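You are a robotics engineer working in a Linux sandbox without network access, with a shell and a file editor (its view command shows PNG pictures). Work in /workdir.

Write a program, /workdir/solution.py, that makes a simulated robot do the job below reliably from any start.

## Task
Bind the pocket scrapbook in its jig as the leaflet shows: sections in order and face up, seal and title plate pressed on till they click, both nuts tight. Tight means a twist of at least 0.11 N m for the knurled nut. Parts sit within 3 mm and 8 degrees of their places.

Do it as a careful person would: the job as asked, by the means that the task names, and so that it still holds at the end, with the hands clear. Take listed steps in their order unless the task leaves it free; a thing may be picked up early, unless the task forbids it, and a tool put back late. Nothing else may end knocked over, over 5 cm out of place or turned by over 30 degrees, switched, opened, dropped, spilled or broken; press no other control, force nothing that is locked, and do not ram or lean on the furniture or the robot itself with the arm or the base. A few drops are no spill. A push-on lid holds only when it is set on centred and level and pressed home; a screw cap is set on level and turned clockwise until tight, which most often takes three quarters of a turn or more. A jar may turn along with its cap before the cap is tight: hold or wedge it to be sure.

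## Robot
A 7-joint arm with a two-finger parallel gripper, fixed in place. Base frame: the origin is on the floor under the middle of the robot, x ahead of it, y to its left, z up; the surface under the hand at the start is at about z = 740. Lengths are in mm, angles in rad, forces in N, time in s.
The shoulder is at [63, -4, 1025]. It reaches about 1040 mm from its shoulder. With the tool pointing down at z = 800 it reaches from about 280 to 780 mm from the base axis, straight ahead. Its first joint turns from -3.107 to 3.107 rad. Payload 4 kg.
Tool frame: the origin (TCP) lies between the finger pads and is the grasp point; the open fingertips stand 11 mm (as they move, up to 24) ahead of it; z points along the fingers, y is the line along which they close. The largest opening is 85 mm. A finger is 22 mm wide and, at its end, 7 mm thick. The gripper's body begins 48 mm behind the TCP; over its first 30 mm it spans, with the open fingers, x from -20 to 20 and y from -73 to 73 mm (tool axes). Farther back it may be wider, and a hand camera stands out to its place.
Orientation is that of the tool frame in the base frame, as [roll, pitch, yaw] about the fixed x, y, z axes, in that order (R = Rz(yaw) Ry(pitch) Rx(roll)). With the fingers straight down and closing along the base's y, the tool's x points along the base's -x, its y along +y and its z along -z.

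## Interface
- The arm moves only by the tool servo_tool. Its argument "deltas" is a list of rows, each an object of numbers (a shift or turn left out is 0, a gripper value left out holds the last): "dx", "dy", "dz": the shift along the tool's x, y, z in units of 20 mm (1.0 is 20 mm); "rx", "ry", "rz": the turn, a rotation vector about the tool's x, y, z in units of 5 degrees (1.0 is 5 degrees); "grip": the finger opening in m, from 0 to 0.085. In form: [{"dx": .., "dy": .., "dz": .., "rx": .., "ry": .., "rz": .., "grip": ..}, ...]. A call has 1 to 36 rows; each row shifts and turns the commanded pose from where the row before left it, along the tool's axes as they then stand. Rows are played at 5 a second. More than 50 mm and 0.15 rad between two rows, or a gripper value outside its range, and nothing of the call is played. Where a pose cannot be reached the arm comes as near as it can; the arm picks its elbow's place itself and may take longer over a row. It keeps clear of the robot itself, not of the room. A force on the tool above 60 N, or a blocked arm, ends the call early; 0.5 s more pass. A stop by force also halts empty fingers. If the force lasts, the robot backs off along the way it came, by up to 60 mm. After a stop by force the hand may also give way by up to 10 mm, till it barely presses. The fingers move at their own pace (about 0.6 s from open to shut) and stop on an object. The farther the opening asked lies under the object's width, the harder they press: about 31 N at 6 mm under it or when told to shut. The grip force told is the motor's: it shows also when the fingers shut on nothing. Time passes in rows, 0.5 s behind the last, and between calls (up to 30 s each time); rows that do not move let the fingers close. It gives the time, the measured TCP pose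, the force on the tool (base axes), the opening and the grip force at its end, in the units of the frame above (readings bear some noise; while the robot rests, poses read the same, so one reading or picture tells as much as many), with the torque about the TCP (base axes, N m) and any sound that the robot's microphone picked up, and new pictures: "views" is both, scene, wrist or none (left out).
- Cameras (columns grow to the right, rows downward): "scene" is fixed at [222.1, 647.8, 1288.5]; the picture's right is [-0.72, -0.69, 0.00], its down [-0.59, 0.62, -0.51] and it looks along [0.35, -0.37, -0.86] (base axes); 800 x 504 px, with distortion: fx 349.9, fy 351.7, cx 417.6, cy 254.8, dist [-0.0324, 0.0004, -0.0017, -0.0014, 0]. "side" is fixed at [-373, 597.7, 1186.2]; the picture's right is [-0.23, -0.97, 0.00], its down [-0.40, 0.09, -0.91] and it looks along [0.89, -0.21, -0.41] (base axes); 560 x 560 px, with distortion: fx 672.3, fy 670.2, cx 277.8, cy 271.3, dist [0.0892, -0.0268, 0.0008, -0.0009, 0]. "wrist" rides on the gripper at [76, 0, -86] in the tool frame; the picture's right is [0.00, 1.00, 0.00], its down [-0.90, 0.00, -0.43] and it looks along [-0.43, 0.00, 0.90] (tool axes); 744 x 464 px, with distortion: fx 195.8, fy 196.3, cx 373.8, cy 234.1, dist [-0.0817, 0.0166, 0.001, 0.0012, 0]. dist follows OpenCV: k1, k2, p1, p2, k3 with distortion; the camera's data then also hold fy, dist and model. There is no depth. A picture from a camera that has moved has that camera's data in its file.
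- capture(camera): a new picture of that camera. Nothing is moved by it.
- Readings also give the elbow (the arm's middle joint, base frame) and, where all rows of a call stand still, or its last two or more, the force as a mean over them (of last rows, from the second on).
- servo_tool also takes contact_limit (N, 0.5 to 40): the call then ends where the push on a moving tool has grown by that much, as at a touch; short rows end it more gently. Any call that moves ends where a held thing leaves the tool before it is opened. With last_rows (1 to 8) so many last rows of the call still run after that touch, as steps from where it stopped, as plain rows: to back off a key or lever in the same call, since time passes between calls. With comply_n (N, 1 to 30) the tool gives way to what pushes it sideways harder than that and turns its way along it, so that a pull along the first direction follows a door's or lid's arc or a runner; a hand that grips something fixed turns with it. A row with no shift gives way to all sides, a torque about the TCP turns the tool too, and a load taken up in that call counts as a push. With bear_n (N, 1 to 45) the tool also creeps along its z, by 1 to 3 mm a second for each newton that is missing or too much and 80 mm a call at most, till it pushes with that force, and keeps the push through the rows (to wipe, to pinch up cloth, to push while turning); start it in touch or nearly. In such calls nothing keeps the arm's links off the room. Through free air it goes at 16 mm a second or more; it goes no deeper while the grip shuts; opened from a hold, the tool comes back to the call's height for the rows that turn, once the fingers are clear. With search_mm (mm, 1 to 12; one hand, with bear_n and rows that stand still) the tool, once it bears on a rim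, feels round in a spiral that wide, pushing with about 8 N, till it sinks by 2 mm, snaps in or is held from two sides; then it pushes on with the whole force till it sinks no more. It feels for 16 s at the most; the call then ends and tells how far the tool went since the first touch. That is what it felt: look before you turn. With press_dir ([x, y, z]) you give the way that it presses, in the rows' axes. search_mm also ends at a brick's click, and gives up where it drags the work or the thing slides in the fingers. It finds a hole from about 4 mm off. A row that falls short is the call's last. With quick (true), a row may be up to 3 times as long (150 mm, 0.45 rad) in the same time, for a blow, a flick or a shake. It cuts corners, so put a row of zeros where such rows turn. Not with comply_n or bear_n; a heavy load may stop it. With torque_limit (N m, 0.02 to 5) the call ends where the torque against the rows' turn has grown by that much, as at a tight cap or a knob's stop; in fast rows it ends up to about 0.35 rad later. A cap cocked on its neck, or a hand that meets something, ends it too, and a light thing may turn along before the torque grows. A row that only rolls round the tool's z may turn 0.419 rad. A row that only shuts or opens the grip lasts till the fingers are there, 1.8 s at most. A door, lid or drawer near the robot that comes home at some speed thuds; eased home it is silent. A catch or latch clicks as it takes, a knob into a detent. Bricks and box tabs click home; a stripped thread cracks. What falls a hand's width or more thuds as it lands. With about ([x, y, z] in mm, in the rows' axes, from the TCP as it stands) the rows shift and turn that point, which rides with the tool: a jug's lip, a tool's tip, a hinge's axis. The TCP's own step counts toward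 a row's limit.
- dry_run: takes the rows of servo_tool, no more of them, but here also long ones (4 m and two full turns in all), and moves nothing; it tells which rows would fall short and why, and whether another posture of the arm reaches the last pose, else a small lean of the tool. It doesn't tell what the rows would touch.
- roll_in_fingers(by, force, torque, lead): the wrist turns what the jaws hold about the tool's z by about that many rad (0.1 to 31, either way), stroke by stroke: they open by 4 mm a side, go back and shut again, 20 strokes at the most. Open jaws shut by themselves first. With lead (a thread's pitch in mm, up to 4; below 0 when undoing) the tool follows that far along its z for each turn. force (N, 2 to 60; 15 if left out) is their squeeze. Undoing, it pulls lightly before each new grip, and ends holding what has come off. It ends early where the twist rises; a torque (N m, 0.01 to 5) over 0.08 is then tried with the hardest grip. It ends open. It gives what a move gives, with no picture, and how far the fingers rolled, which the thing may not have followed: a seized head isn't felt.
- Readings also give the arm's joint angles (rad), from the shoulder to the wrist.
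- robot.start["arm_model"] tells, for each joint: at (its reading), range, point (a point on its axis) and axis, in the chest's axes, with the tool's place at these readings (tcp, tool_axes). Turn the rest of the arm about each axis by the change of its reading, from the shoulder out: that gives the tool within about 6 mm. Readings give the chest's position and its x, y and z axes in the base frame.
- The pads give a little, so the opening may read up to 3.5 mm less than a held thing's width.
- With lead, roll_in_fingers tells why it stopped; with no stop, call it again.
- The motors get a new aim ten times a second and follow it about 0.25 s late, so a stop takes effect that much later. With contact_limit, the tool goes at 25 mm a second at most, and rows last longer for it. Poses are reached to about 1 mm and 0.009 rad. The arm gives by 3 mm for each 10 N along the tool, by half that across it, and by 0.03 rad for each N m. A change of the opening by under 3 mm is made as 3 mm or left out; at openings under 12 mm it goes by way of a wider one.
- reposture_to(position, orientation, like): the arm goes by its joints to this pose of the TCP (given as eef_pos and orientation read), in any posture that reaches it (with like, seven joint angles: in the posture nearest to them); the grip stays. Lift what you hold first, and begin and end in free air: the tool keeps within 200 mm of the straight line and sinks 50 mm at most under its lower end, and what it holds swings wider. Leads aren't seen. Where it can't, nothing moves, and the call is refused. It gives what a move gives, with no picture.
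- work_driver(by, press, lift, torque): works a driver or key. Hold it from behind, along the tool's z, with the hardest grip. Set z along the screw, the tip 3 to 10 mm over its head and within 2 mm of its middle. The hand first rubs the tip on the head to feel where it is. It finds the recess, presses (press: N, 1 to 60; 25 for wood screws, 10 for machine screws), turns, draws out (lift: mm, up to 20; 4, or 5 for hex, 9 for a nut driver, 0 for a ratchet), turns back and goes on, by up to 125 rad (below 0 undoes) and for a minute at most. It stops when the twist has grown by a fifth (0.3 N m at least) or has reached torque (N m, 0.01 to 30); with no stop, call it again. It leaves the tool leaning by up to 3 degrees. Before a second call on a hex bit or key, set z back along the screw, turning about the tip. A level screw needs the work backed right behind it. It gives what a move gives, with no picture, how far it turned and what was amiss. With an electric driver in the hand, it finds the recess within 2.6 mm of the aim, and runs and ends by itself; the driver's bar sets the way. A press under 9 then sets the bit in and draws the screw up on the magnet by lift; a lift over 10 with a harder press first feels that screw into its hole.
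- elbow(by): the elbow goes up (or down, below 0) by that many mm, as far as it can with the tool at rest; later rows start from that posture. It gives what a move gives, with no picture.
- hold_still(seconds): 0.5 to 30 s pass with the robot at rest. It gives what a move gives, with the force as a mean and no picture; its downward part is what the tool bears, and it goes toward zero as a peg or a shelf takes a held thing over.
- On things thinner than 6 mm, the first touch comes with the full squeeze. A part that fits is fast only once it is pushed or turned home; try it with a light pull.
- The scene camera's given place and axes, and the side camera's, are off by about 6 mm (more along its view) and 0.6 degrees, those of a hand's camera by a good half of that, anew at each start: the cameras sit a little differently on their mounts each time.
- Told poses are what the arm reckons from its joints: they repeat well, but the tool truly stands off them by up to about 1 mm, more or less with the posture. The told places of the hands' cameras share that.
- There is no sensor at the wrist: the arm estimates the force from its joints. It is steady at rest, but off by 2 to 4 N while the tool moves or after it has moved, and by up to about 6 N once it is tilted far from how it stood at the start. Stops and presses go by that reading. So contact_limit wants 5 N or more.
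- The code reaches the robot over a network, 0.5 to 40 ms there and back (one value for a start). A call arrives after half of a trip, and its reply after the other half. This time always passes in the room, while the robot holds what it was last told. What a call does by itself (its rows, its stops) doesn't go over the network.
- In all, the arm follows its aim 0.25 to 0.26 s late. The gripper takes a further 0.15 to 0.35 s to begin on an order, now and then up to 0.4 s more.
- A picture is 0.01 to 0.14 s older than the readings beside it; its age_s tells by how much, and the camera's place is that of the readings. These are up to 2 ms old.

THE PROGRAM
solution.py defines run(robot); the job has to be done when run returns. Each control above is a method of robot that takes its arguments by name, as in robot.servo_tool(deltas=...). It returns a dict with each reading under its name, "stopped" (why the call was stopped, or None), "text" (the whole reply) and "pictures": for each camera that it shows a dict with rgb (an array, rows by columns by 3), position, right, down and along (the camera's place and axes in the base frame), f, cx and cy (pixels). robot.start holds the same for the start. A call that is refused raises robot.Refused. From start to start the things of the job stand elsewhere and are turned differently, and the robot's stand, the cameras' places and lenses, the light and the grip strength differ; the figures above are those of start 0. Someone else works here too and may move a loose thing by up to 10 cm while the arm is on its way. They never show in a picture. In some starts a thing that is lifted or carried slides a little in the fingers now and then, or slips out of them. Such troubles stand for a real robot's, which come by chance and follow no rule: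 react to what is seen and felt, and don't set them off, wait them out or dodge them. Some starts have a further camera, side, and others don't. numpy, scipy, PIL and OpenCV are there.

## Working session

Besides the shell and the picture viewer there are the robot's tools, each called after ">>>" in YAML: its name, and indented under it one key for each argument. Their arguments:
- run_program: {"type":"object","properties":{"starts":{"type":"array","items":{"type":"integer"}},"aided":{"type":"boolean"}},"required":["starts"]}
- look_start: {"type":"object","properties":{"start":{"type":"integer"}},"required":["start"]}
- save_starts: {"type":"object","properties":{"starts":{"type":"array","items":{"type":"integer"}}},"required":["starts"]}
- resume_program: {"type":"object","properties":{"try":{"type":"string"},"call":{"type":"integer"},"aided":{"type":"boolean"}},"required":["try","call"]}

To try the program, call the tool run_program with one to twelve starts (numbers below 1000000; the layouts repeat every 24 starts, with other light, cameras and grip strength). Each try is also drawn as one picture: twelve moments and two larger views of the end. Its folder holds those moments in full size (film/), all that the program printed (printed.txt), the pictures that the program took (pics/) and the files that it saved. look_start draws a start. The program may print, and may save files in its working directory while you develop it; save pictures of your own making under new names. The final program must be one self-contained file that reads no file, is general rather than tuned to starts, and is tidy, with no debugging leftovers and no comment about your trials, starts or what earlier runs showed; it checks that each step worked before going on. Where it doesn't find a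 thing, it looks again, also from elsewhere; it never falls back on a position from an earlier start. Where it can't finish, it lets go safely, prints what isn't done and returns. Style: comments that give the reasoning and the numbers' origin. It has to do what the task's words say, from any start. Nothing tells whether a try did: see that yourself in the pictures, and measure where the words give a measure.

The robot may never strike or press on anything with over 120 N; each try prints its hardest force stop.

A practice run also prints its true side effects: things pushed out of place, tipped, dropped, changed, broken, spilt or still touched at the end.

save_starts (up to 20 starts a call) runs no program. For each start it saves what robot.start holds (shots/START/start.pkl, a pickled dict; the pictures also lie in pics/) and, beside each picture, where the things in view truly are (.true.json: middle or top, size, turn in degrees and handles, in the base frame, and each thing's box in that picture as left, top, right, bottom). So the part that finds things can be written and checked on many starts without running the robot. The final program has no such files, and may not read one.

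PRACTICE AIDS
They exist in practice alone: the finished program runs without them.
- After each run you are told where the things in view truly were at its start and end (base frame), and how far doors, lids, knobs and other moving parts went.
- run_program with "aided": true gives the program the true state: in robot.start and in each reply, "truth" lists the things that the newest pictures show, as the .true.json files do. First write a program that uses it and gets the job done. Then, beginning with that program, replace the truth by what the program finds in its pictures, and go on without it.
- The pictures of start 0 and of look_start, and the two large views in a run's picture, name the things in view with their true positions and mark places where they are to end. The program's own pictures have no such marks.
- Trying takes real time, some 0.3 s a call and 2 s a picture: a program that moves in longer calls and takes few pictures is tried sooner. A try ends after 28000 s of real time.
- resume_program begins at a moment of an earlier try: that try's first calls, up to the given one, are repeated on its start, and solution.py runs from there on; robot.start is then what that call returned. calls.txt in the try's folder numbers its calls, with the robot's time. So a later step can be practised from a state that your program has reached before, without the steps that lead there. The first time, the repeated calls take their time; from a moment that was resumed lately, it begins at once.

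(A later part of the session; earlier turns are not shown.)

```bash
cd /workdir; cat src/60_job.py
```

```text
# ---------------------------------------------------------------- the job

OVER_POSTS = JIG_TOP + POST_HEIGHT + 14  # the height at which the empty fingers cross the table
CARRY_HEIGHT = JIG_TOP + BRACKET_HEIGHT + 7  # only the book stands higher, and a part that slips out falls flat
# Places for the TCP in the jig's frame. From 150 mm up the camera shows 300 mm to either side, and from 110 mm
# before the TCP to 185 mm behind it.
RACK_LOOKOUTS = [(-215, -120, 150), (-215, 10, 150), (215, 10, 150), (215, -120, 150)]
LOOKOUTS = [(0, -130, 150), (0, 50, 150), (-270, 50, 160), (-290, -130, 160), (250, -130, 150), (250, 50, 150),
            (0, -60, 230), (-300, -40, 230)]
# From lower down the hand shades what the light burns out.
LOW_LOOKOUTS = [(x, y, 105) for y, way in ((-190, 1), (-70, -1), (50, 1)) for x in range(-340, 341, 136)[::way]]
FIRST_LOOK = {BACK: (-215, -120, 0), PLATE: (0, -130, 0), SEAL: (0, -130, 0)}  # where the kit lays them out
# Sideways shifts (mm) for further tries at a seat, a little under the 1.3 mm that the posts' cones take up.
NUDGES = [(0, 0, 0), (0, 0, 0), (1.1, 0, 0), (-1.1, 0, 0), (0, 1.1, 0), (0, -1.1, 0)]
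NUT_TORQUE = 0.17  # N m; half as much again as tight
NUT_PITCH, NUT_ENTRY = 1.0, 4.0  # mm a turn, and how far a nut drops over the cone before its thread takes


class Job:
    def __init__(self, robot):
        self.arm = Arm(robot)
        self.book = self.stock = None
        self.grasp = self.track = None  # the grasp in use, and what was known of the held part
        self.held = self.seen = None  # that part's pose in the tool frame, and its pose as the camera shows it
        self.spin = 0.0  # of its seat
        self.failed = []  # tool poses at which the part in work couldn't be taken
        self.book_views = []

    # ------------------------------------------------------------ getting about

    def travel(self, goal, **options):
        """With empty fingers: up, across above the posts, and down."""
        tips = box_corners((-FINGER_HALF, FINGER_HALF), (-45, 45), (fingertip(0),))
        corners = [pose.shifted(max(OVER_POSTS - pose(tips)[:, 2].min(), 0) * UP) for pose in (self.arm.aim, goal)]
        self.arm.move(*corners, goal, **options)

    def lowest(self, tool):
        """The least height of the TCP at which the hand and its load pass this place."""
        points = tool(np.vstack([hand_points(round(self.arm.opening)), self.held(self.grasp.part.underside())]))
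        floor = np.maximum(self.book.height_at(points, 4) + 5, CARRY_HEIGHT)
        return tool.p[2] + (floor - points[:, 2]).max()

    def low_way(self, start, goals):
        """The corners of the lowest way through the goals, which rises and falls in steps."""
        floor = min(start.p[2], goals[-1].p[2])
        corners = [start.at_height(max(self.lowest(start), floor))]
        for goal in goals:
            poses = [corners[-1]] + between(corners[-1], goal, 4.0)
            for before, after in zip(poses, poses[1:]):
                old, new = corners[-1].p[2], max(self.lowest(after), floor)
                if abs(new - old) > 2:
                    corners += [(before if new > old else after).at_height(z) for z in (old, new)]
            corners.append(goal.at_height(corners[-1].p[2]))
        return corners

    def carry(self, goal):
        """Takes the held part to the goal low over the table, and rather round the book's foot than over it."""
        start, book = self.arm.aim, self.book.pose
        left, right = (Pose(book((x, -135, 0)), goal.R) for x in (-105, 105))
        ways = [self.low_way(start, [*detour, goal]) for detour in ([], [left], [right], [left, right], [right, left])]

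        def cost(way):
            low = min(pose.p[2] for pose in way)
            return sum(level_gap(a.p, b.p) * (1 + a.p[2] - low) for a, b in zip(way, way[1:]))

        # The arm cuts a corner unless it rests there.
        self.arm.move(*(pose for pose in min(ways, key=cost) for _ in range(2)), goal, step=25)

    def look_from(self, place):
        layout = self.stock.layout if self.stock else self.book.pose
        self.travel(Pose(layout(place), downward(layout.yaw + math.pi / 2)), grip=0)
        return self.arm.look()

    def look_closely(self, point, offset=(0, 0, 0)):
        """A picture from 190 mm up with the camera over the point, so that the fingers hide nothing."""
        x, y, z = self.stock.layout.local(point) + offset
        return self.look_from((x, min(y - 70, 90), max(z, 0) + 100))

    # ------------------------------------------------------------ finding the jig

    def jig_guesses(self, views):
        """Likely poses of the jig, best first. Its y points away from the robot, as the leaflet shows it."""
        fits = []
        for view in views:
            plan = Plan(view, at_height(view.camera.p, JIG_TOP + BRACKET_HEIGHT), 650, 2.0)
            flat = JIG_BRACKETS + JIG_PLATE
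            fits += [(plan.score(flat, pose), pose) for pose in plan.matches(flat, half_turn(4), 0.3, 40, 3)]
        poses = [Pose.level(at_height(pose.p, JIG_TOP), pose.yaw) for _, pose in sorted(fits, key=lambda f: -f[0])]
        return [pose.spun(math.pi * (pose.local(SHOULDER)[1] > 0)) for pose in poses
                if 300 < level_gap(pose.p, SHOULDER) < REACH]

    def find_jig(self):
        arm = self.arm
        pictures = arm.robot.start["pictures"]
        views = [View(pictures["scene"]), arm.look()]
        arm.straighten()  # it may start with the elbow swung out, or a joint near its end
        home = arm.aim
        for roll in (None, 0.0, 1.6, -1.6):
            if roll is not None:
                self.travel(Pose(home.p, downward(bearing(home.p - SHOULDER) + roll)))
                views = [arm.look()]
            for guess in self.jig_guesses(views)[:2]:
                self.book = Book(guess)
                high = self.look_from((0, -60, 200))
                for pose in self.jig_guesses([high])[:1]:
                    if self.calibrate(pose, high):
                        self.stock = Stock(self.book, table_colour(high, self.book.pose))
                        self.stock.note_bare(high)
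                        return
        raise Setback("the jig is not in sight")

    def calibrate(self, guess, high):
        """Pictures of the jig from several sides and heights give both its pose and the camera's true mount."""
        fit = Fit([high], jig_shape, guess, (10, 10, 15, 0.002, 0.002, 0.1), (8, 5, 3, 2, 1.5))
        if fit.support < 0.5:
            return False
        away, views = bearing(guess.p - SHOULDER), [high]
        for degrees, height in ((90, 105), (30, 105), (-30, 105), (-90, 105), (-90, 40), (30, 40)):
            self.travel(Pose(guess.p + height * UP, downward(away + math.radians(degrees))), grip=70 * (height < 50))
            views.append(self.arm.look())
        fit = Fit(views, jig_shape, guess, (10, 10, 0.1, 0.002, 0.002, 0.1), (12, 8, 5, 3, 2, 1.5), np.zeros(6))
        if fit.support < 0.5:
            return False
        self.arm.mount, self.book_views = fit.mount, views[-2:]
        self.book.stand_at(fit.pose)
        return True

    # ------------------------------------------------------------ finding parts

    def rests(self, part):
        """The heights that a part may lie on."""
        rests = [TABLE, RAILS] if part is not BACK else [TABLE + 1, RAILS, RAILS + 10]  # it may lie aslant
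        if part in self.stock.last_seen and level_gap(self.stock.last_seen[part].p, self.book.pose.p) < 130:
            rests += list(np.arange(JIG_TOP + self.book.top, JIG_TOP - 5, -12))
            rests += [JIG_TOP + (self.book.top + POST_HEIGHT) / 2] * (not part.small)  # propped on the posts
        return rests

    def survey_boards(self):
        """Sees every board from close by, and again from other sides while it isn't clear which is which."""
        stock = self.stock
        for place in RACK_LOOKOUTS:
            view = self.look_from(place)
            stock.note(view, BOARDS[0], view.camera.p, 260, [RAILS])
            stock.note_bare(view)
        tracks = stock.named(BOARDS[0]).values()
        for offset in ((0, 0, 0), (-30, 25, 0), (30, 25, 0), (0, 55, 0)):  # the hand's shadow moves along
            for track in sorted(tracks, key=lambda track: -stock.layout.local(track.pose.p)[0]):
                view = self.look_closely(track.pose.p, offset)
                track.strikes += track not in stock.note(view, BOARDS[0], track.pose.p, 130, [RAILS])
            tracks = stock.unclear()
        view = self.look_from(LOOKOUTS[0])
        stock.note(view, PLATE, stock.layout(FIRST_LOOK[PLATE]), 100, [RAILS])
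        for part, track in [*stock.named(BOARDS[0]).items(), *stock.named(PLATE).items()]:
            stock.note_rest(part, track.pose)

    def find(self, part):
        """The part's track. If there is none, looks round where it was last, then all over the table."""
        stock = self.stock
        if part in stock.last_seen and not stock.likeliest(part):
            near = stock.last_seen[part].p
            stock.note(self.look_closely(near), part, near, 170, self.rests(part))
        start = stock.last_seen[part].p if part in stock.last_seen else stock.layout(FIRST_LOOK.get(part, (0, 50, 0)))
        for place in sorted(LOOKOUTS, key=lambda place: level_gap(stock.layout(place), start) + 3 * place[2]) + LOW_LOOKOUTS:
            if stock.likeliest(part):
                break
            view = self.look_from(place)
            stock.note(view, part, view.camera.p, 1.8 * min(place[2], 160), self.rests(part))
        track = stock.likeliest(part)
        if track is None:
            raise Missing(f"the {part.name} is not in sight")
        return track

    # ------------------------------------------------------------ taking and setting down

    def plan(self, part, track):
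        """A grasp for the part; None if there is none, or if three have failed where it lies."""
        relief = Relief(self.stock, track.pose.p, track)
        return choose_grasp(part, track.pose, self.stock, relief, self.failed) if len(self.failed) < 3 else None

    def close_in(self, part):
        """Comes to 30 mm over the part with a grasp for it. It is looked at anew, for it may have been moved."""
        arm, stock = self.arm, self.stock
        for _ in range(10):
            track = self.find(part)
            planned, grasp = track.pose, self.plan(part, track)
            if grasp:
                self.travel(grasp.way_in(planned)[0], grip=grasp.opening)
            views = [arm.look() if grasp else self.look_closely(planned.p)]
            if track not in stock.note(views[0], part, planned.p, 130, [planned.p[2] - part.thick]):
                stock.forget(part, track)
                stock.last_seen.setdefault(part, planned)
                self.failed += [grasp.over(planned)] if grasp else []  # if it is still there, from another side
                continue
            if stock.likeliest(part) is not track or not alike(track.pose, planned, 6, 0.12):
                continue
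            if grasp:
                arm.move(grasp.over(track.pose, 30))
            views.append(arm.look() if grasp else self.look_closely(planned.p, (45, 20, -15)))
            fit = part.locate(views, track.pose)
            track.pose = fit.pose
            if part in BOARDS:
                track.learn(*looks(views[1], fit.pose, stock.table))
            track.strikes += max(fit.quality, fit.edges_alone) < part.least
            if max(fit.quality, fit.edges_alone) < part.least or stock.likeliest(part) is not track:
                continue
            final = self.plan(part, track)
            if not final:
                self.drag(part, track)
                continue
            if not grasp or not alike(final.over(fit.pose), grasp.over(fit.pose), 25, 0.3):
                self.travel(final.way_in(fit.pose)[0], grip=final.opening)
            arm.move(final.over(fit.pose, 30), grip=final.opening)
            return track, final
        raise Missing(f"found no way to take the {part.name}")

    def reach_down(self, track, grasp):
        """Lowers the open fingers round the part. False if they land on something too high for a grip."""
        arm, part = self.arm, grasp.part
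        arm.settle(grasp.over(track.pose, grasp.stroke + 8), within=0.8)
        growth = fingertip(grasp.width) - fingertip(grasp.opening)  # the fingers reach farther as they shut
        # Pictures tell heights only to 3 mm, so fingertips that have to end just over something feel for it.
        beyond = 7 if part.small else (growth + 3) * (grasp.cover < 6)
        if isinstance(part, Emblem) and part not in self.stock.handled:
            beyond = 0  # its stand is narrower than itself
        touched = arm.feel(grasp.over(track.pose, -beyond), step=3 if beyond else 5)
        height = track.pose.local(arm.pose.p)[2] - grasp.tool.p[2] + growth  # at which shut fingers would touch
        if part.small:
            if touched and height + grasp.room > 4.5:
                return False
            track.pose = track.pose.shifted(touched * (height + grasp.room) * UP)
            arm.move(grasp.over(track.pose))
        elif touched:
            if grasp.cover - height - 0.5 < LEAST_COVER:
                return False
            arm.move(grasp.over(track.pose, height + 0.5))
        return True

    def take(self, part):
        arm, stock = self.arm, self.stock
        for _ in range(8):
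            track, grasp = self.close_in(part)
            self.failed.append(grasp.over(track.pose))
            if self.reach_down(track, grasp):
                arm.grip(grasp.width - 10)
                if grasp.width - 3.5 < arm.opening < part.width + 2:
                    break
                arm.grip(grasp.opening)
            arm.move(grasp.over(track.pose, 40), step=15)
        else:
            track.strikes += 1
            raise Setback(f"the fingers don't get round the {part.name}")
        self.failed.clear()
        self.grasp, self.track, self.held = grasp, track, arm.pose.inverse() @ track.pose
        self.held.p[1] = grasp.tool.inverse().p[1]  # the jaws centre it
        self.seen = self.held
        stock.forget(part, track)
        if part not in stock.handled:
            stock.note_rest(part, track.pose)
        stock.handled.add(part)
        self.check_hold(first=True)
        arm.move(arm.aim.at_height(max(self.lowest(arm.aim), arm.aim.p[2] + 10)), step=10)

    def holding(self):
        return self.grasp is not None and self.arm.opening > self.grasp.width - 6

    def check_hold(self, first=False):
        """Sees how the part sits in the fingers. True if it has slid along them or turned between them."""
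        arm, part = self.arm, self.grasp.part
        if not self.holding():
            raise Setback(f"the {part.name} has left the fingers")
        view, before = arm.look(), arm.pose @ self.seen
        steady = part.fit([view], before, JUST_GRIPPED if first else UNMOVED, NEARBY[not first:])
< truncated lines 275-387 >
...rt, pose, relief):
            way = at_height(after.p - pose.p, 0)
            for share, degrees in itertools.product((0.0, 0.6), range(0, 51, 10)):
                point = pose(share * np.array([*part.half, 0]) * (unit(way) @ pose.R))
                R = downward(bearing(pose.p - SHOULDER)) @ turn((0, math.radians(degrees), 0))
                start = Pose(point - R @ (-FINGER_HALF * (degrees > 0), 0, fingertip(opening)), R)
                tools = [start.shifted(by) for by in (10 * UP, 50 * UP, 10 * UP + way)]
                if (all(map(in_reach, [start] + tools)) and crowding(tools, opening, point, stock) < 20
                        and relief.depth(np.vstack([tool(hand_points(opening)) for tool in tools])) < 0):
                    self.travel(tools[1], grip=opening)
                    if arm.feel(start.shifted(-12 * UP), step=4):
                        arm.wipe(way, 6.0)
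                    arm.rise(30)
                    stock.forget(part, track)
                    stock.last_seen[part] = after
                    return
        track.strikes += 1

    # ------------------------------------------------------------ building the book

    def look_past_load(self):
        view = self.arm.look()
        if self.grasp:
            view.blank((self.arm.pose @ self.held)(self.grasp.part.corners()))
        return view

    def gate(self):
        """A place near the held part's seat from which the part doesn't hide the book."""
        book, part = self.book, self.grasp.part
        tool = self.tool_for(book.seat(part).spun(self.spin))
        if part.small or part is STRIP:  # with the camera over the seat
            gate = tool.shifted(book.pose.R @ (-28 * (part is STRIP), 0, POST_HEIGHT + 5 - book.top) - 55 * tool.R[:, 0])
            return gate.at_height(max(gate.p[2], self.lowest(gate)))
        # From the right a board gets to its seat without crossing the posts.
        aside = max((tool.R[:, 1], -tool.R[:, 1]), key=lambda way: way @ book.pose.R @ (1, -0.5, 0))
        gates = [tool.shifted(mm * at_height(aside, 0) - 20 * tool.R[:, 0]) for mm in range(70, 131, 5)]
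        return min((gate.at_height(self.lowest(gate)) for gate in gates), key=lambda gate: round(gate.p[2]))

    def approach(self):
        """Brings the held part to the book, and measures where that stands now."""
        book = self.book
        for _ in range(2):
            self.carry(self.gate())
            view = self.look_past_load()
            fit = book.fit([view], book.pose)
            if fit.support > 0.5 and alike(fit.pose, book.pose, 2.0, 0.025):
                # A board's gate is low and to one side, so it takes the last pictures from above as well.
                self.book_views = [view] + self.book_views[-2:] * (self.grasp.part in BOARDS + [BACK])
                book.stand_at(book.fit(self.book_views, book.pose).pose)
                return
            if not self.refind_book():
                return

    def refind_book(self):
        """Looks for the book from high up and from two sides. True if someone has moved it."""
        arm, book = self.arm, self.book
        before, R = book.pose, arm.aim.R if self.grasp else downward(book.pose.yaw + math.pi / 2)
        for height in (OVER_POSTS + 55, OVER_POSTS + 55, OVER_POSTS + 130):
            arm.move(arm.aim.at_height(height))
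            expected, self.book_views = book.pose, []
            for side in (-50, 50):
                arm.move(Pose(at_height(expected.p + R @ (-85, side, 0), height), R))
                self.book_views.append(self.look_past_load())
            fit = book.search(self.book_views)
            if fit.support > 0.5:
                book.stand_at(fit.pose)
                if level_gap(fit.pose.p, expected.p) < 15:
                    return not alike(book.pose, before, 3, 0.04)
        raise Setback("the book is not in sight")

    def offer(self, part, height, nudge=(0, 0, 0)):
        """Holds the part this high over its seat, lined up with it; returns the tool's pose at the seat."""
        self.fetch(part)
        if not any(nudge) or level_gap((self.arm.pose @ self.held).p, self.book.seat(part).p) > 10:
            self.approach()
        seat = self.book.seat(part).shifted(self.book.pose.R @ nudge).spun(self.spin)
        tool = self.tool_for(seat).shifted(height * UP)
        self.carry(tool.at_height(max(tool.p[2] + 3, min(self.lowest(tool), tool.p[2] + 8))))
        self.check_hold()
        self.arm.settle(self.tool_for(seat).shifted(height * UP))
        return self.tool_for(seat)

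    def short_of(self, seated):
        return self.arm.pose.p[2] - seated.p[2]

    def view_book(self):
        """Lifts the open hand off the book and looks at it from two sides."""
        arm, book = self.arm, self.book
        if level_gap(arm.aim.p, book.pose.p) > 45:
            self.travel(Pose(at_height(book.pose.p, OVER_POSTS + 20), downward(book.pose.yaw + math.pi / 2)), grip=70)
        arm.move(arm.aim.at_height(OVER_POSTS + 20), step=20)
        self.book_views = [arm.look()]
        arm.move(arm.aim.shifted(book.pose.R @ (-45, 0, 0) - 30 * arm.aim.R[:, 0]))
        self.book_views.append(arm.look())
        return self.book_views

    def lay_back_cover(self):
        arm, book = self.arm, self.book
        for nudge in NUDGES:
            seated = self.offer(BACK, BRACKET_HEIGHT + 3, 0.7 * np.array(nudge))
            arm.feel(seated.shifted(-3 * UP), step=2)
            if self.short_of(seated) < 2.8:
                break
            arm.rise(10)
        self.let_go()
        fit = BACK.fit(self.view_book(), book.seat(BACK), ASKEW)
        # On a bracket's top one side would lie 5 mm high, a tilt of 0.045 at the least.
        if fit.quality < BACK.least or not alike(fit.pose, book.seat(BACK), 2.5, 0.025):
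            self.stock.put(BACK, self.track, fit.pose)
            raise Setback("the back cover doesn't lie between the brackets")
        book.layers.append(BACK)
        book.stand_at(fit.pose)

    def slide_on(self, part):
        arm, free = self.arm, POST_HEIGHT - self.book.top
        for nudge in NUDGES:
            seated = self.offer(part, free + 3, nudge)
            # A board that misses one post only turns between the fingers, and too lightly to be felt.
            if not arm.feel(seated.shifted((free - 6) * UP), step=2) and not self.check_hold():
                break
            arm.rise(12, step=6)
            self.check_hold()
        else:
            raise Setback(f"the {part.name} doesn't go onto the posts")
        # The fingertips reach under the part, so it slides the last few mm by itself.
        tips = seated(hand_points(round(arm.opening)))[:, 2].min()
        arm.feel(seated.shifted(max(JIG_TOP + self.book.top + 1 - tips, 0) * UP), step=5)
        self.let_go()

    def lies_home(self, part):
        """Whether a board lies flat in the book. One that has stuck on the posts is pushed down."""
        book = self.book
        for _ in range(3):
            views, seat = self.view_book(), book.seat(part)
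            fit = part.on_book(views, seat)
            if fit.support < 0.4 or not book.on_posts(part, fit.pose):
                return False
            if alike(fit.pose, seat, 2.2, 0.05):
                return True
            # The pictures show it stuck, or leave it open whether this is the board beneath.
            height = self.push_down(book.pose((POSTS[0, 0] + 3, 0, book.top + part.thick)), [10])
            if height < 2:
                return height > -0.7 * part.thick
        return False

    def thread(self, part):
        """Gets a board or the strip onto the posts and down."""
        book, last = self.book, self.stock.last_seen.get(part)
        # One that slipped out of the fingers over the posts may be on them already.
        if self.grasp or last is None or not book.on_posts(part, last) or not self.lies_home(part):
            self.slide_on(part)
            self.stock.last_seen[part] = book.seat(part)
            if not self.lies_home(part):
                self.refind_book()
                raise Setback(f"the {part.name} doesn't lie flat in the book")
        book.layers.append(part)

    def touch(self, point):
        """Comes down on a point of the book with shut fingers; returns how much higher they meet it."""
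        arm = self.arm
        tool = Pose(point + fingertip(0) * UP, downward(bearing(arm.aim.R[:, 0])))
        self.travel(tool.at_height(OVER_POSTS + fingertip(0)), grip=0)
        arm.feel(tool.shifted(-4 * UP), step=3)
        return self.short_of(tool)

    def push_down(self, point, forces):
        """Presses on a point of the book, harder and harder until a click is heard. Returns what touch does."""
        height = self.touch(point)
        for force in forces:
            if not self.arm.clicked:
                self.arm.bear(force)
        self.arm.rise(15)
        return height

    def look_at_seal(self):
        """With the fingers hanging beside the book, the camera gets within 60 mm of the seal."""
        seat, R = self.book.seat(SEAL), downward(self.book.pose.yaw + math.pi / 2)
        self.travel(Pose(seat.p + 60 * UP - R @ CAMERA_ON_HAND, R), grip=50)
        return self.arm.look()

    def press_on(self, part):
        """The fingers can't follow an emblem into its frame, so they set it there and then press on its top."""
        arm, book = self.arm, self.book
        seated = self.offer(part, 6)
        arm.clicked = False
        arm.feel(seated.shifted(-3 * UP), step=2)
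        self.let_go()
        self.stock.last_seen[part] = book.seat(part)
        if part is SEAL:
            arm.rise(20)
            self.look_at_seal()
        self.push_down(book.seat(part).p, (12, 24, 33))  # a push fit takes 30 N at the most
        if not arm.clicked:
            raise Setback(f"the {part.name} doesn't click")
        arm.clicked = False
        book.emblems.append(part)

    def set_nut(self):
        """Sets a nut on the next post. It can't be lifted off again: the light book would come along."""
        arm, free = self.arm, POST_HEIGHT - self.book.top
        try:
            self.fetch(NUT)
        except Missing:
            self.stand_up()
        for nudge in NUDGES:
            seated = self.offer(NUT, free + 3, nudge)
            if arm.feel(seated.shifted((free - NUT_ENTRY - 4) * UP), step=2):
                arm.bear(8, search_mm=3)
                if self.short_of(seated) < free - NUT_ENTRY / 2 or "it sank" in arm.stopped:
                    break
            arm.rise(12)
        else:
            raise Setback("the nut doesn't go onto its post")
        self.stock.last_seen[NUT] = arm.pose @ self.held
        self.let_go()

    def round_post(self, point):
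        """The tool's pose for turning a nut. The fingers sweep over the seal, which stands 4 mm over the strip."""
        height = JIG_TOP + self.book.top + 7 + fingertip(NUT.width)
        return Pose(at_height(point, height), downward(bearing(self.arm.aim.R[:, 0])))

    def nut_is_on(self):
        """Whether the nut that was last seen over the next post is on it. The jaws tell by its width."""
        arm, last, post = self.arm, self.stock.last_seen.get(NUT), self.book.seat(NUT).p
        if self.grasp or last is None or level_gap(last.p, post) > 4:
            return False
        self.travel(self.round_post(post).shifted(25 * UP), grip=30)
        arm.feel(self.round_post(post), step=5)
        arm.grip(NUT.width - 4)
        found = arm.opening > NUT.width - 2.5
        arm.grip(26)
        return found

    def screw_on_nut(self):
        arm, book, stock = self.arm, self.book, self.stock
        if not self.nut_is_on():
            self.set_nut()
        axis = stock.last_seen[NUT].p
        for _ in range(7):  # it takes six turns
            arm.settle(self.round_post(axis))
            arm.roll(by=10, lead=NUT_PITCH, torque=NUT_TORQUE)
            if arm.stopped:
                break
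            axis = arm.pose.p
        if "torque asked" not in arm.stopped or self.touch(book.seat(NUT).p) > 2.5:
            raise Setback("the nut isn't tight")
        arm.rise(15)
        book.nuts.append(POSTS[len(book.nuts)])
        for part in (NUT, TIPPED_NUT):
            stock.last_seen.pop(part, None)

    # ------------------------------------------------------------ setbacks

    def recover(self):
        """After a setback: notes where a lost part went, lifts the hand clear, and sets down what it holds."""
        arm, stock, strained = self.arm, self.stock, self.arm.strained
        if self.grasp and (not self.holding() or "left the tool" in arm.stopped):
            stock.last_seen[self.grasp.part] = arm.pose @ self.held
            if self.grasp.part is NUT:
                stock.last_seen[TIPPED_NUT] = stock.last_seen[NUT]
            self.grasp = None
        if self.grasp:
            arm.feel(arm.aim.at_height(max(self.lowest(arm.aim), arm.aim.p[2])), step=5)
            self.set_aside()
        else:
            arm.feel(arm.aim.at_height(max(OVER_POSTS + fingertip(0), arm.aim.p[2])), step=5)
        if strained:
            arm.move(arm.aim.at_height(SHOULDER[2] - 25))
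            arm.straighten()

    def attempt(self, step, *arguments):
        """Tries a step until it works. Returns None then, and otherwise what stood in its way."""
        patience = 10
        while patience > 0:
            try:
                return step(*arguments)
            except (Setback, self.arm.robot.Refused) as setback:
                reason = str(setback)
                patience -= 3 if isinstance(setback, Missing) else 1
            for _ in range(3):
                with contextlib.suppress(Setback, self.arm.robot.Refused):
                    self.recover()
                    break
        return reason

    def withdraw(self):
        """Lets go of what the hand may still hold, once that rests on something, and lifts the hand clear."""
        with contextlib.suppress(Setback):
            if self.grasp:
                self.arm.feel(self.arm.aim.at_height(TABLE), step=5)
                self.let_go()
        with contextlib.suppress(Setback):
            self.arm.move(self.arm.aim.at_height(max(self.arm.aim.p[2], OVER_POSTS + 100)))


def run(robot):
    job = Job(robot)
    steps = [("finding the jig", job.find_jig), ("back cover", job.lay_back_cover),
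             ("telling the sections apart", job.survey_boards),
             *((board.name, job.thread, board) for board in BOARDS),
             ("title plate", job.press_on, PLATE), ("seal", job.press_on, SEAL), ("brass strip", job.thread, STRIP),
             ("first nut", job.screw_on_nut), ("second nut", job.screw_on_nut)]
    trouble = None
    while steps and not (trouble := job.attempt(*steps[0][1:])):
        steps.pop(0)
    job.withdraw()
    print(f"Stopped, as {trouble}. Not done: {', '.join(step[0] for step in steps)}." if steps else "The scrapbook is bound.")
```

```bash
cd /workdir; sed -n 268,395p src/60_job.py
```

```text
    def check_hold(self, first=False):
        """Sees how the part sits in the fingers. True if it has slid along them or turned between them."""
        arm, part = self.arm, self.grasp.part
        if not self.holding():
            raise Setback(f"the {part.name} has left the fingers")
        view, before = arm.look(), arm.pose @ self.seen
        steady = part.fit([view], before, JUST_GRIPPED if first else UNMOVED, NEARBY[not first:])
        moved = part.in_jaws(view, before, self.grasp.side)
        fit = moved if moved.support > steady.support + 0.15 else steady
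        if fit.support < 0.4:
            raise Setback(f"the {part.name} sits askew in the fingers")
        if first or fit is moved:
            seen = arm.pose.inverse() @ fit.pose
            # The camera sees a held part from the side. A small one was better seen from above, before the grip.
            if fit is moved or not part.small:
                self.held = seen @ self.seen.inverse() @ self.held
            self.seen = seen
        return not alike(fit.pose, before, 1.5, 0.03)

    def tool_for(self, pose):
        return pose @ self.held.inverse()

    def let_go(self):
        opening, self.grasp = self.grasp.opening, None
        self.arm.grip(opening)

    def spare_places(self):
        """Level poses for the held part with nothing near them: on the racks first, and the nearest first."""
        part, stock = self.grasp.part, self.stock
        rest = RAILS if part.half[1] > 40 else RACK_FLOOR  # the rails lie 36 mm either side of a board's middle
        racks = [slot.at_height(rest + part.thick) for slot in stock.slots]
        table = [Pose.level(at_height(point, TABLE + part.thick), stock.layout.yaw) for point in stock.bare]
        taken = [track.pose.p for _, track in stock.lying()]
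        for poses in (racks, table):
            for pose in sorted(poses, key=lambda pose: level_gap(pose.p, self.arm.pose.p)):
                if (all(level_gap(pose.p, point) > 75 for point in taken)
                        and not self.book.height_at(pose(part.underside()), 20).any()):
                    yield pose

    def put_down(self, pose):
        arm, tool = self.arm, self.tool_for(pose)
        self.carry(tool.at_height(max(self.lowest(tool), tool.p[2] + 5)))
        arm.feel(tool.shifted(-4 * UP), step=4)
        self.let_go()
        arm.rise(30)

    def set_aside(self):
        """Sets the held part down, best where an upright hand can take it to the book."""
        part, stock = self.grasp.part, self.stock
        spins = (0.0, math.pi) if len(part.spins) <= 2 else part.spins[::3]
        poses = (pose.spun(spin) for pose in self.spare_places() for spin in spins)
        poses = list(itertools.islice((pose for pose in poses if in_reach(self.tool_for(pose))
                                       and in_reach(self.tool_for(pose).shifted(30 * UP))), 150))
        # It may come to lie a little farther off than meant.
        farther = [pose.shifted(8 * unit(at_height(pose.p - SHOULDER, 0))) for pose in poses]
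        handy = (pose for pose, far in zip(poses, farther) if choose_grasp(part, far, stock, Relief(stock, far.p), most=25))
        pose = next(handy, poses[0] if poses else self.track.pose)
        self.put_down(pose)
        stock.put(part, self.track, pose)

    def fits_book(self):
        """Finds the turn of the held part's seat that the wrist can reach. False if the grip doesn't allow any."""
        part, seat = self.grasp.part, self.book.seat(self.grasp.part)
        spun = self.grasp.spin_for(seat)
        if spun is None:
            return False
        self.spin, tool = spun.yaw - seat.yaw, self.tool_for(spun)
        tips = spun.local(tool((0, 0, fingertip(part.width))))[2] + part.thick
        leans = np.degrees(np.abs(stance(tool)[1][:2]))
        return all(leans < (part.most_roll + 3, part.most_pitch + 4)) and (tips > -2 or not part.small)

    def fetch(self, part):
        """Gets the part into an upright hand, if need be by setting it down and taking it again."""
        for _ in range(3):
            if not self.grasp:
                self.take(part)
            if self.fits_book():
                return
            self.set_aside()
        raise Setback(f"found no grip on the {part.name} that fits into the book")

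    def stand_up(self):
        """Sets a nut that lies on its side back on a face. From a lean of 33 degrees on it falls that way."""
        self.take(TIPPED_NUT)
        for place, flip in itertools.product(self.spare_places(), TIPPED_NUT.spins):
            leaning = Pose(place.p - 6 * UP, turn(UP * bearing(place.p - SHOULDER)) @ turn((0, -1.05, 0))).spun(flip)
            pose = leaning @ Pose(TIPPED_NUT.thick / 2 * UP)
            tool = self.tool_for(pose)
            if tool.R[2, 0] > 0 and in_reach(tool) and in_reach(tool.shifted(30 * UP)):  # the camera on top
                self.put_down(pose)
                self.stock.last_seen[NUT] = self.stock.last_seen[TIPPED_NUT] = place
                return
        raise Setback("found no place to stand the nut up")

    def drag_ways(self, part, pose, relief):
        """The poses to which nothing stops the part from sliding, first those where it can be taken."""
        stock, under, others = self.stock, pose(part.underside()), []
        here = stock.layout.local(pose.p)[1]
        # Along the rails, which is across a board, it stays on them.
        for length, eighth in sorted(itertools.product((25, 50, 75, 100), range(8)), key=lambda w: w[0] + 70 * (w[1] % 4 > 0)):
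            way = length * heading(pose.yaw + eighth * math.pi / 4)
            on_table = min(here - 15, -110) < stock.layout.local(pose.p + way)[1] < max(here + 15, 130)
            if on_table and relief.depth(under + np.linspace(0, way, 9)[:, None]) < max(relief.depth(under), 0) + 2:
                after, top = pose.shifted(way), relief.at(under + way).max() + part.thick
                if top < pose.p[2] - 1:  # it comes off what it lay on
                    after = Pose.level(at_height(after.p, top), pose.yaw)
                if choose_grasp(part, after, stock, relief, most=90):
                    yield after
                else:
                    others.append(after)
        yield from others[::-1]

    def drag(self, part, track):
        """Draws a part that no grasp gets at to where one does, by fingertips pressed on its face."""
        arm, stock, pose = self.arm, self.stock, track.pose
        opening, relief = 20 if min(part.half) > 20 else 0, Relief(stock, pose.p, track)
        self.failed.clear()
        if part.small and self.book.height_at(pose.p):  # the light book would slide along
            return
        for after in self.drag_ways(part, pose, relief):
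            way = at_height(after.p - pose.p, 0)
            for share, degrees in itertools.product((0.0, 0.6), range(0, 51, 10)):
                point = pose(share * np.array([*part.half, 0]) * (unit(way) @ pose.R))
                R = downward(bearing(pose.p - SHOULDER)) @ turn((0, math.radians(degrees), 0))
                start = Pose(point - R @ (-FINGER_HALF * (degrees > 0), 0, fingertip(opening)), R)
                tools = [start.shifted(by) for by in (10 * UP, 50 * UP, 10 * UP + way)]
                if (all(map(in_reach, [start] + tools)) and crowding(tools, opening, point, stock) < 20
                        and relief.depth(np.vstack([tool(hand_points(opening)) for tool in tools])) < 0):
```

```bash
cd /workdir; cat src/50_stock.py src/57_grasp.py
```

```text
# ---------------------------------------------------------------- the loose parts on the table

def table_colour(view, jig):
    """The bare table's colour, which stands for the light and the camera's colour cast."""
    rgb, seen, _ = view.plan(Pose(at_height(jig.p, TABLE), jig.R), (380, 170), 2.0)
    rgb = cv2.GaussianBlur(rgb, (0, 0), 1)
    rough = cv2.GaussianBlur(np.abs(cv2.Laplacian(rgb.mean(-1), cv2.CV_32F)), (0, 0), 2)
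    high, low = rgb.max(-1), rgb.min(-1)
    return np.median(rgb[seen & (high < 235) & (low > 0.68 * high) & (rough < np.percentile(rough[seen], 40))], 0)


def looks(view, pose, table):
    """What tells the boards apart, and how far this picture can be trusted with it (0 to 1).

    Pale paper burns out in full light, so only the shadiest third of the margin and of the page is used.
    """
    rgb, seen, points = view.plan(pose, (24, 49), 1.0)
    x, y, _ = np.moveaxis(pose.local(points), -1, 0)
    margin, page = seen & (x < -13) & (np.abs(np.abs(y) - 35) > 6), seen & (x > -8)
    if margin.sum() < 150 or page.sum() < 600:
        return np.zeros(len(LOOKS_SPREAD)), 0.0
    colour = np.log((np.clip(rgb, 0, 255) + 8) / (table + 8)).astype(np.float32)

    def blurred(region, mm):
        mask = np.repeat(region[..., None], 3, -1).astype(np.float32)
        return cv2.GaussianBlur(colour * mask, (0, 0), mm) / (cv2.GaussianBlur(mask, (0, 0), mm) + 1e-6)

    def shadiest(region, mm):
        light = blurred(region, mm).mean(-1)
        return region & (light <= np.percentile(light[region], 35))

    shady_margin, shady_page = shadiest(margin, 2), shadiest(page, 10)
    paper = np.median(colour[shady_margin], 0)
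    printing = (colour - blurred(page, 4))[shady_page]
    strength = np.sqrt((printing ** 2).mean()) + 0.002
    ink, hues = printing.mean(1) / strength, (printing[:, ::2] - printing[:, 1:2]) / strength
    features = np.r_[paper[::2] - paper[1], paper.mean(), hues.std(0), ink @ hues / len(ink),
                     (ink ** 3).mean() / (ink.std() + 0.01) ** 3, math.log(strength)]
    white = (rgb[shady_page].min(-1) > 240).mean()
    clipped = np.mean([(rgb[region].max(-1) > 250).mean() for region in (shady_margin, shady_page)])
    near = min(1.0, 200 / np.linalg.norm(view.camera.p - pose.p))
    return features, (1 - white) * (1 - 0.7 * clipped) * near ** 2


# Each board's looks run from the first row, in shade, to the second, in glare. Columns: the paper's red and blue
# against its green, and its lightness; how much the print varies in red and blue; how these go with its darkness;
# how sparse the print is, and how strong. All but the sparseness stem from logarithms of the colours.
LOOKS = np.array([
    [(0.06, 0.03, -0.26, 0.43, 0.18, -0.07, -0.05, -1.02, -2.29),  # road map
     (0.03, 0.10, 0.47, 0.96, 0.30, -0.23, -0.17, -2.08, -3.33)],
    [(1.06, -0.37, -0.68, 0.72, 0.29, -0.62, 0.24, -0.42, -1.33),  # marbled
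     (0.44, -0.11, 0.09, 0.73, 0.38, -0.60, 0.30, -0.82, -2.38)],
    [(-0.26, -0.26, -0.61, 0.58, 0.33, -0.15, 0.24, -1.69, -2.67),  # ledger
     (-0.20, -0.11, 0.33, 1.33, 0.14, -0.81, 0.05, -2.02, -3.23)],
    [(0.23, -1.25, -0.38, 0.13, 0.71, -0.10, 0.51, -1.33, -1.73),  # bus ticket
     (-0.03, -0.08, 0.40, 0.35, 0.47, -0.26, 0.42, -1.44, -2.48)],
    [(0.29, 0.41, -0.78, 0.53, 0.42, 0.10, -0.27, -0.18, -1.76),  # postage
     (0.17, 0.33, 0.34, 0.68, 0.42, 0.51, -0.33, -1.29, -1.90)],
    [(0.12, -0.16, 0.01, 0.08, 0.17, -0.05, 0.13, -3.75, -2.52),  # music
     (0.01, 0.09, 0.38, 0.28, 0.82, -0.22, 0.63, -2.80, -2.00)],
    [(-0.48, 0.27, -0.39, 0.52, 0.25, 0.42, -0.17, -1.10, -2.00),  # blue patterned
     (-0.30, 0.13, 0.40, 1.21, 0.20, 0.85, -0.12, -1.63, -3.08)],
    [(0.56, -0.92, -0.38, 0.59, 1.26, -0.15, 0.36, -3.59, -1.84),  # moth
     (0.08, -0.20, 0.25, 0.32, 0.61, -0.20, 0.21, -3.68, -2.05)],
    [(0.10, -0.06, -1.06, 0.21, 0.26, -0.05, 0.10, -1.58, -2.54),  # dictionary
     (0.05, 0.05, 0.20, 0.11, 0.12, -0.02, 0.01, -2.17, -3.06)],
    [(0.44, 0.11, -0.12, 0.42, 0.46, -0.12, 0.28, -2.86, -2.40),  # shell
     (0.02, 0.11, 0.44, 0.57, 0.53, -0.49, 0.38, -3.09, -2.84)],
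    [(-0.23, -0.10, -1.27, 0.12, 0.23, -0.05, 0.20, -0.85, -1.58),  # front cover
     (-0.20, -0.08, -0.78, 0.21, 0.67, -0.19, 0.55, -1.17, -1.42)],
])
LOOKS_SPREAD = np.array((0.04, 0.05, 0.29, 0.06, 0.08, 0.05, 0.06, 0.51, 0.34))


def misfit(features):
    """For each board, how unlike it these looks are. One stray feature counts for little."""
    offset, span = (features - LOOKS[:, 0]) / LOOKS_SPREAD, (LOOKS[:, 1] - LOOKS[:, 0]) / LOOKS_SPREAD
    glare = np.clip((offset * span).sum(-1) / (span ** 2).sum(-1), -0.15, 1.15)
    return 3 * np.log1p((offset - glare[:, None] * span) ** 2 / 5).sum(-1)


MOST_DOUBT = 25.0  # true sightings stay under 20
CLEAR_LEAD = 12.0  # of a naming over the next best; good pictures give 15 to 60


class Track:
    """A thing seen on the table, and what all its pictures say."""

    def __init__(self, pose):
        self.pose, self.quality = pose, 0.0
        self.strikes = 0  # close looks and grips that didn't bear it out
        # Until a picture shows its print, it is a poor likeness of every board.
        self.misfits, self.weight = np.full(len(BOARDS), 1.2), 0.1

    def learn(self, features, weight):
        # The best pictures count far more than the many from afar.
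        self.misfits, self.weight = self.misfits + weight ** 2 * misfit(features), self.weight + weight ** 2

    def doubt(self, part):
        doubt = 20 * (1 - self.quality) + 5 * self.strikes
        if part in BOARDS:  # what it is more like some other board counts twice
            doubt += (2 * self.misfits[BOARDS.index(part)] - self.misfits.min()) / self.weight
        return doubt


class Stock:
    """The parts that still lie about. The boards share one list, and are told apart all together."""

    def __init__(self, book, table):
        self.book, self.table = book, table
        self.layout = book.pose  # where the jig stood at first, which tells where the table is free
        self.boards = []
        self.others = {part: [] for part in (BACK, PLATE, SEAL, STRIP, NUT, TIPPED_NUT)}
        self.last_seen = {}  # the poses of parts that are no longer where they were
        self.handled = set()  # parts that the jaws have closed on
        self.bare = []  # free points of the table
        self.slots = []  # poses on the racks' rails at which boards were seen
        self.tray = []  # the top of the emblems' tray, once that is seen

    def tracks(self, part):
        return self.others.get(part, self.boards)

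    def note(self, view, part, centre, half, rests):
        """Searches a picture for parts of this kind, and returns the tracks of those seen."""
        seen, eye = [], view.camera.p
        known = [track.pose for track in self.tracks(part) if level_gap(track.pose.p, centre) < 10]
        fits = part.sightings(view, centre, half, rests, known, part in self.last_seen)
        for fit in part.distinct([fit for fit in fits if self.possible(part, fit.pose, eye)], eye):
            features, weight = looks(view, fit.pose, self.table) if part in BOARDS else (None, 0.0)

            def same(track):
                contrary = weight and weight * (misfit(features)[track.misfits.argmin()] - misfit(features).min())
                return (level_gap(track.pose.p, fit.pose.p) < min(part.half) and track not in seen
                        and (alike(track.pose, fit.pose, 6, 0.1) or contrary < 4))

            track = next(filter(same, self.tracks(part)), None)
            if track is None:
                track = Track(self.last_seen.get(part, self.layout))
                self.tracks(part).append(track)
            track.pose, track.quality = part.nearest(fit.pose, track.pose), max(track.quality, fit.quality)
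            if weight:
                track.learn(features, weight * fit.quality)
            seen.append(track)
        return seen

    def possible(self, part, pose, eye):
        """Only the book is high enough to prop a part up far over the racks."""
        propped = self.book.height_at(pose.p, max(part.half)) > 0
        highest = JIG_TOP + POST_HEIGHT + 15 if propped else RAILS + 25
        return TABLE - 5 < pose.p[2] < highest and not self.book.explains(part, pose, eye)

    def doubts(self, part):
        """The wanted parts of this kind, and a row of doubts for each: about every track, then about having none."""
        wanted = [board for board in BOARDS if board not in self.book.layers] if part in BOARDS else [part]
        rows = [[track.doubt(p) for track in self.tracks(part)] + [MOST_DOUBT] * len(wanted) for p in wanted]
        return wanted, np.array(rows, ndmin=2)

    def named(self, part):
        """The track of each part of this kind that has one."""
        tracks, (wanted, doubts) = self.tracks(part), self.doubts(part)
        return {p: tracks[column] for p, column in zip(wanted, linear_sum_assignment(doubts)[1]) if column < len(tracks)}

    def unclear(self):
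        """The tracks that would get other names, or lose theirs, at little cost."""
        doubts, tracks = self.doubts(BOARDS[0])[1], set()
        rows, columns = linear_sum_assignment(doubts)
        for row, column in zip(rows, columns):
            changed = doubts.copy()
            changed[row, column if column < len(self.boards) else slice(len(self.boards), None)] = 1e3
            others = linear_sum_assignment(changed)[1]
            if changed[rows, others].sum() - doubts[rows, columns].sum() < CLEAR_LEAD or column >= len(self.boards):
                tracks.update(columns[columns != others], others[columns != others])
        return [track for k, track in enumerate(self.boards) if k in tracks]

    def likeliest(self, part):
        return self.named(part).get(part)

    def lying(self):
        """All parts that are known to lie about, with their tracks."""
        return [*self.named(BOARDS[0]).items(), *((part, t) for part, tracks in self.others.items() for t in tracks)]

    def blocks(self, without):
        """The tops of the racks, the tray and all parts but one track, as poses and half sizes."""
        floors = [(slot.at_height(RACK_FLOOR), (44, 60)) for slot in self.slots]
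        rails = [((slot @ Pose((0, y, 0))).at_height(RAILS), (44, 3)) for slot in self.slots for y in (-36, 36)]
        return floors + rails + self.tray + [(t.pose, part.half) for part, t in self.lying() if t is not without]

    def put(self, part, track, pose):
        track.pose = pose
        self.tracks(part).append(track)

    def forget(self, part, track):
        self.tracks(part).remove(track)

    def note_rest(self, part, pose):
        """A part that lies as it was laid out tells where its rails or its tray are."""
        if part in self.last_seen or pose.tilt > 0.02 or abs(pose.p[2] - part.thick - RAILS) > 1.5:
            return
        if part is PLATE:  # the seal lies beside it, the same way up
            self.others[SEAL] = [Track(pose @ Pose((-64, 0, SEAL.thick - PLATE.thick)))]
            self.tray = [((pose @ Pose((-32, 0, 0))).at_height(TRAY), (50, 23))]
        elif part in BOARDS + [BACK] and all(level_gap(slot.p, pose.p) > 40 for slot in self.slots):
            self.slots.append(Pose.level(pose.p, pose.yaw))

    def note_bare(self, view):
        """Notes points of the table, between the racks' front and back, with room for a board."""
        plan = Plan(view, at_height(view.camera.p, TABLE), 480, 2.0)
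        hue = np.log(cv2.GaussianBlur(np.maximum(plan.rgb, 0), (0, 0), 1.5) + 8) - np.log(self.table + 8)
        bare = plan.seen & (plan.steepness < 0.05) & (np.ptp(hue, axis=-1) < 0.2)
        room = plan.step * cv2.distanceTransform(np.pad(bare, 1).astype(np.uint8), cv2.DIST_L2, 5)[1:-1, 1:-1]
        # A wall beyond the table's rim is as plain as the table, but doesn't join up with what lies round the racks.
        patches = cv2.connectedComponents((room > 3).astype(np.uint8))[1]
        table_top = np.isin(patches, patches[(room > 3) & (np.abs(self.layout.local(plan.points)[..., 0]) < 330)])
        points = plan.points[::10, ::10][(table_top & (room > 64))[::10, ::10]]
        self.bare += [point for point in points if np.all(np.abs(self.layout.local(point)[:2]) < (560, 130))]


# ---------------------------------------------------------------- choosing a grasp

FINGER_HALF = 11.0
PITCHES = either_way(3, 6, *range(10, 51, 5))
LEAST_COVER = 1.2  # mm of a part's edge that the pads need
# What is known to be free, in the jig's frame: the racks end about 330 mm to either side, the table some way
# beyond, and the leaflet leans back from about 170 mm behind the jig.
FREE_SIDE, FREE_BACK = 410.0, 170.0


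@functools.cache
def hand_points(opening):
    """Points all over the hand, a few mm apart, in the tool frame: gripper, camera housing and wrist."""
    wrist = np.array([48 * heading(k * math.pi / 4) + z * UP for k in range(8) for z in (-110, -310)])
    hulls = hand_hulls(opening) + [box_corners((50, 100), (-25, 25), (-75, -130)), wrist]
    points = np.vstack([(hull[:, None] * share + hull * (1 - share)).reshape(-1, 3)
                        for hull in hulls for share in np.linspace(0, 0.5, 5)])
    return points[np.unique(np.round(points / 4), axis=0, return_index=True)[1]]


@functools.cache
def tip_points(opening):
    across = np.array([0, 4, 7.5]) + opening / 2
    return box_corners(np.linspace(-FINGER_HALF, FINGER_HALF, 7), np.r_[across, -across], (fingertip(opening),))


class Relief:
    """A map of the heights round a point: all that is known to lie there but one track, widened by a cell."""

    CELL, CELLS = 1.5, 170

    def __init__(self, stock, centre, without=None):
        steps = np.arange(-self.CELLS, self.CELLS + 1) * self.CELL
        points = box_corners(steps + centre[0], steps + centre[1], (JIG_TOP,))
        tops = [stock.book.height_at(points)]
        tops += [box_height(pose, half, points) for pose, half in stock.blocks(without) if level_gap(pose.p, centre) < 300]
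        self.heights = cv2.dilate(np.maximum(np.max(tops, 0), TABLE).reshape(len(steps), -1), np.ones((3, 3)))
        self.corner = points[0, :2]

    def at(self, points):
        cells = np.clip(np.round((points[..., :2] - self.corner) / self.CELL).astype(int), 0, 2 * self.CELLS)
        return self.heights[cells[..., 0], cells[..., 1]]

    def depth(self, points):
        """How deep (mm) the deepest of these points lies in something; below 0 if all are clear."""
        return (self.at(points) - points[..., 2]).max()


class Grasp:
    """A way to hold a part. tool is the tool's pose in the part's frame.

    A pitch (about the line on which the jaws close) or a roll leans the hand back toward the robot, for parts
    that an upright hand can't reach, or away from what a part leans on.
    """

    def __init__(self, part, side, pitch, roll, shift, slack):
        pitched = downward(side) @ turn((0, math.radians(pitch), 0))
        R = pitched @ turn((math.radians(roll), 0, 0))
        higher, corner = part.width / 2 * abs(R[2, 1]), FINGER_HALF * abs(pitched[2, 0])
        depth = max(part.thick - part.tips, higher + 4 - part.stands)
        # Leaning fingers meet the part with their lowest corner, so they go on till that is at its middle.
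        tip = np.array([*part.grip_at, -depth]) + shift * heading(side) + FINGER_HALF * at_height(pitched[:, 2], 0)
        self.part, self.side = part, side
        self.width = part.width * math.cos(math.radians(roll))
        self.opening = min(round(self.width + 2 * slack), 85)
        self.tool = Pose(tip - R[:, 2] * fingertip(self.width), R)
        self.way_out = UP - 0.5 * at_height(R[:, 2], 0)
        self.cover = part.stands + depth - higher + 0.75 * corner  # how much of the edge the higher pad has
        self.stroke = part.stands + depth + higher + corner  # from where the lower one clears the part
        self.room = 0.0  # under the fingertips, once they are shut
        self.upright = abs(pitch) <= part.most_pitch and abs(roll) <= part.most_roll and abs(shift) <= part.most_shift

    def over(self, pose, height=0.0, back=0.0):
        """The tool's pose on its way in to a part at pose; back draws the camera more nearly over the part."""
        return pose @ self.tool.shifted(height * self.way_out - back * self.upright * heading(self.side))

    def way_in(self, pose):
        far = ((80, 64), (50, 26)) if self.part.small else ((75, 35), (50, 17))
        return [self.over(pose, height, back) for height, back in (*far, (30, 0), (15, 0), (0, 0))]

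    def keep_clear(self, pose, relief):
        """Takes the part higher up where the fingertips would meet something."""
        tips = self.over(pose)(np.vstack([tip_points(self.opening), tip_points(round(self.width))]))
        room = -relief.depth(tips)
        if self.part.small:  # whatever it lies on is likely to be wider
            room = min(room, pose.local(tips)[:, 2].min() + self.part.thick)
        lift = max(0.5 - room, 0.0)
        self.tool, self.cover, self.room = self.tool.shifted(lift * UP), self.cover - lift, room + lift

    def spin_for(self, seat):
        """The seat, turned as the part allows, that suits the wrist best; None if the hand can't get there."""
        seats = [seat.spun(spin) for spin in self.part.spins]
        seats = [s for s in seats if self.upright and in_reach(self.over(s)) and in_reach(self.over(s, 50))]
        return min(seats, key=lambda s: abs(stance(self.over(s))[0]), default=None)


def crowding(tools, opening, point, stock):
    """How far (mm) the hand stands out of the space known to be free, when it works at this point."""
    points, at = hand_points(opening), stock.layout.local(point)
    hand = np.vstack([stock.layout.local(tool(points)) for tool in tools])
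    height = hand[:, 2] + JIG_TOP - TABLE
    beside = np.abs(hand[:, 0]).max() - max(FREE_SIDE, abs(at[0]) + 25)
    behind = (hand[:, 1] - 0.5 * height).max() - max(FREE_BACK, at[1] + 15)
    low = RAILS + 15 - TABLE - height[np.tile(points[:, 2] < -40, len(tools))].min()  # the body over the racks
    return max(beside, 0) + max(behind, 0) + 10 * max(low, 0)


def choose_grasp(part, pose, stock, relief, failed=(), most=150.0):
    """The easiest grasp on a part at pose, best one that can take it straight to the book; None if there is none.

    Costs are in degrees of pitch, up to most. failed holds tool poses that came to nothing; their like is avoided.
    """
    rolls = [roll for roll in part.rolls if abs(roll) <= part.most_level_roll + math.degrees(pose.tilt)]
    choices = [(abs(pitch) + 3 * abs(roll) + shift ** 2 / 100 + 3 * (part.slack - slack), side, pitch, roll, shift, slack)
               for side, pitch, roll, shift, slack
               in itertools.product(part.sides, PITCHES, rolls, part.shifts, (part.slack, 2.5))]
    chosen, least = None, most
    for cost, *choice in sorted(choices):
        if cost >= least:
            break
        grasp = Grasp(part, *choice)
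        if not in_reach(grasp.over(pose)):
            continue
        grasp.keep_clear(pose, relief)
        tool = grasp.over(pose)
        if grasp.cover < LEAST_COVER + 0.5 or not in_reach(grasp.over(pose, 25)):
            continue
        cost += abs(stance(tool)[0]) + 15 * max(3.8 - grasp.cover, 0)
        cost += 25 * (grasp.spin_for(stock.book.seat(part)) is None)  # it would have to be set down and taken again
        cost += sum(20 * ramp(level_gap(tool.p, f.p) / 20 + np.linalg.norm(turn_vector(f.R.T @ tool.R)), 1, 0)
                    for f in failed)
        if cost >= least:
            continue
        way = grasp.way_in(pose)
        cost += crowding(way[::4], grasp.opening, pose.p, stock)
        if cost < least and relief.depth(np.vstack([step(hand_points(grasp.opening)) for step in way])) < 0.5:
            chosen, least = grasp, cost
    return chosen
```

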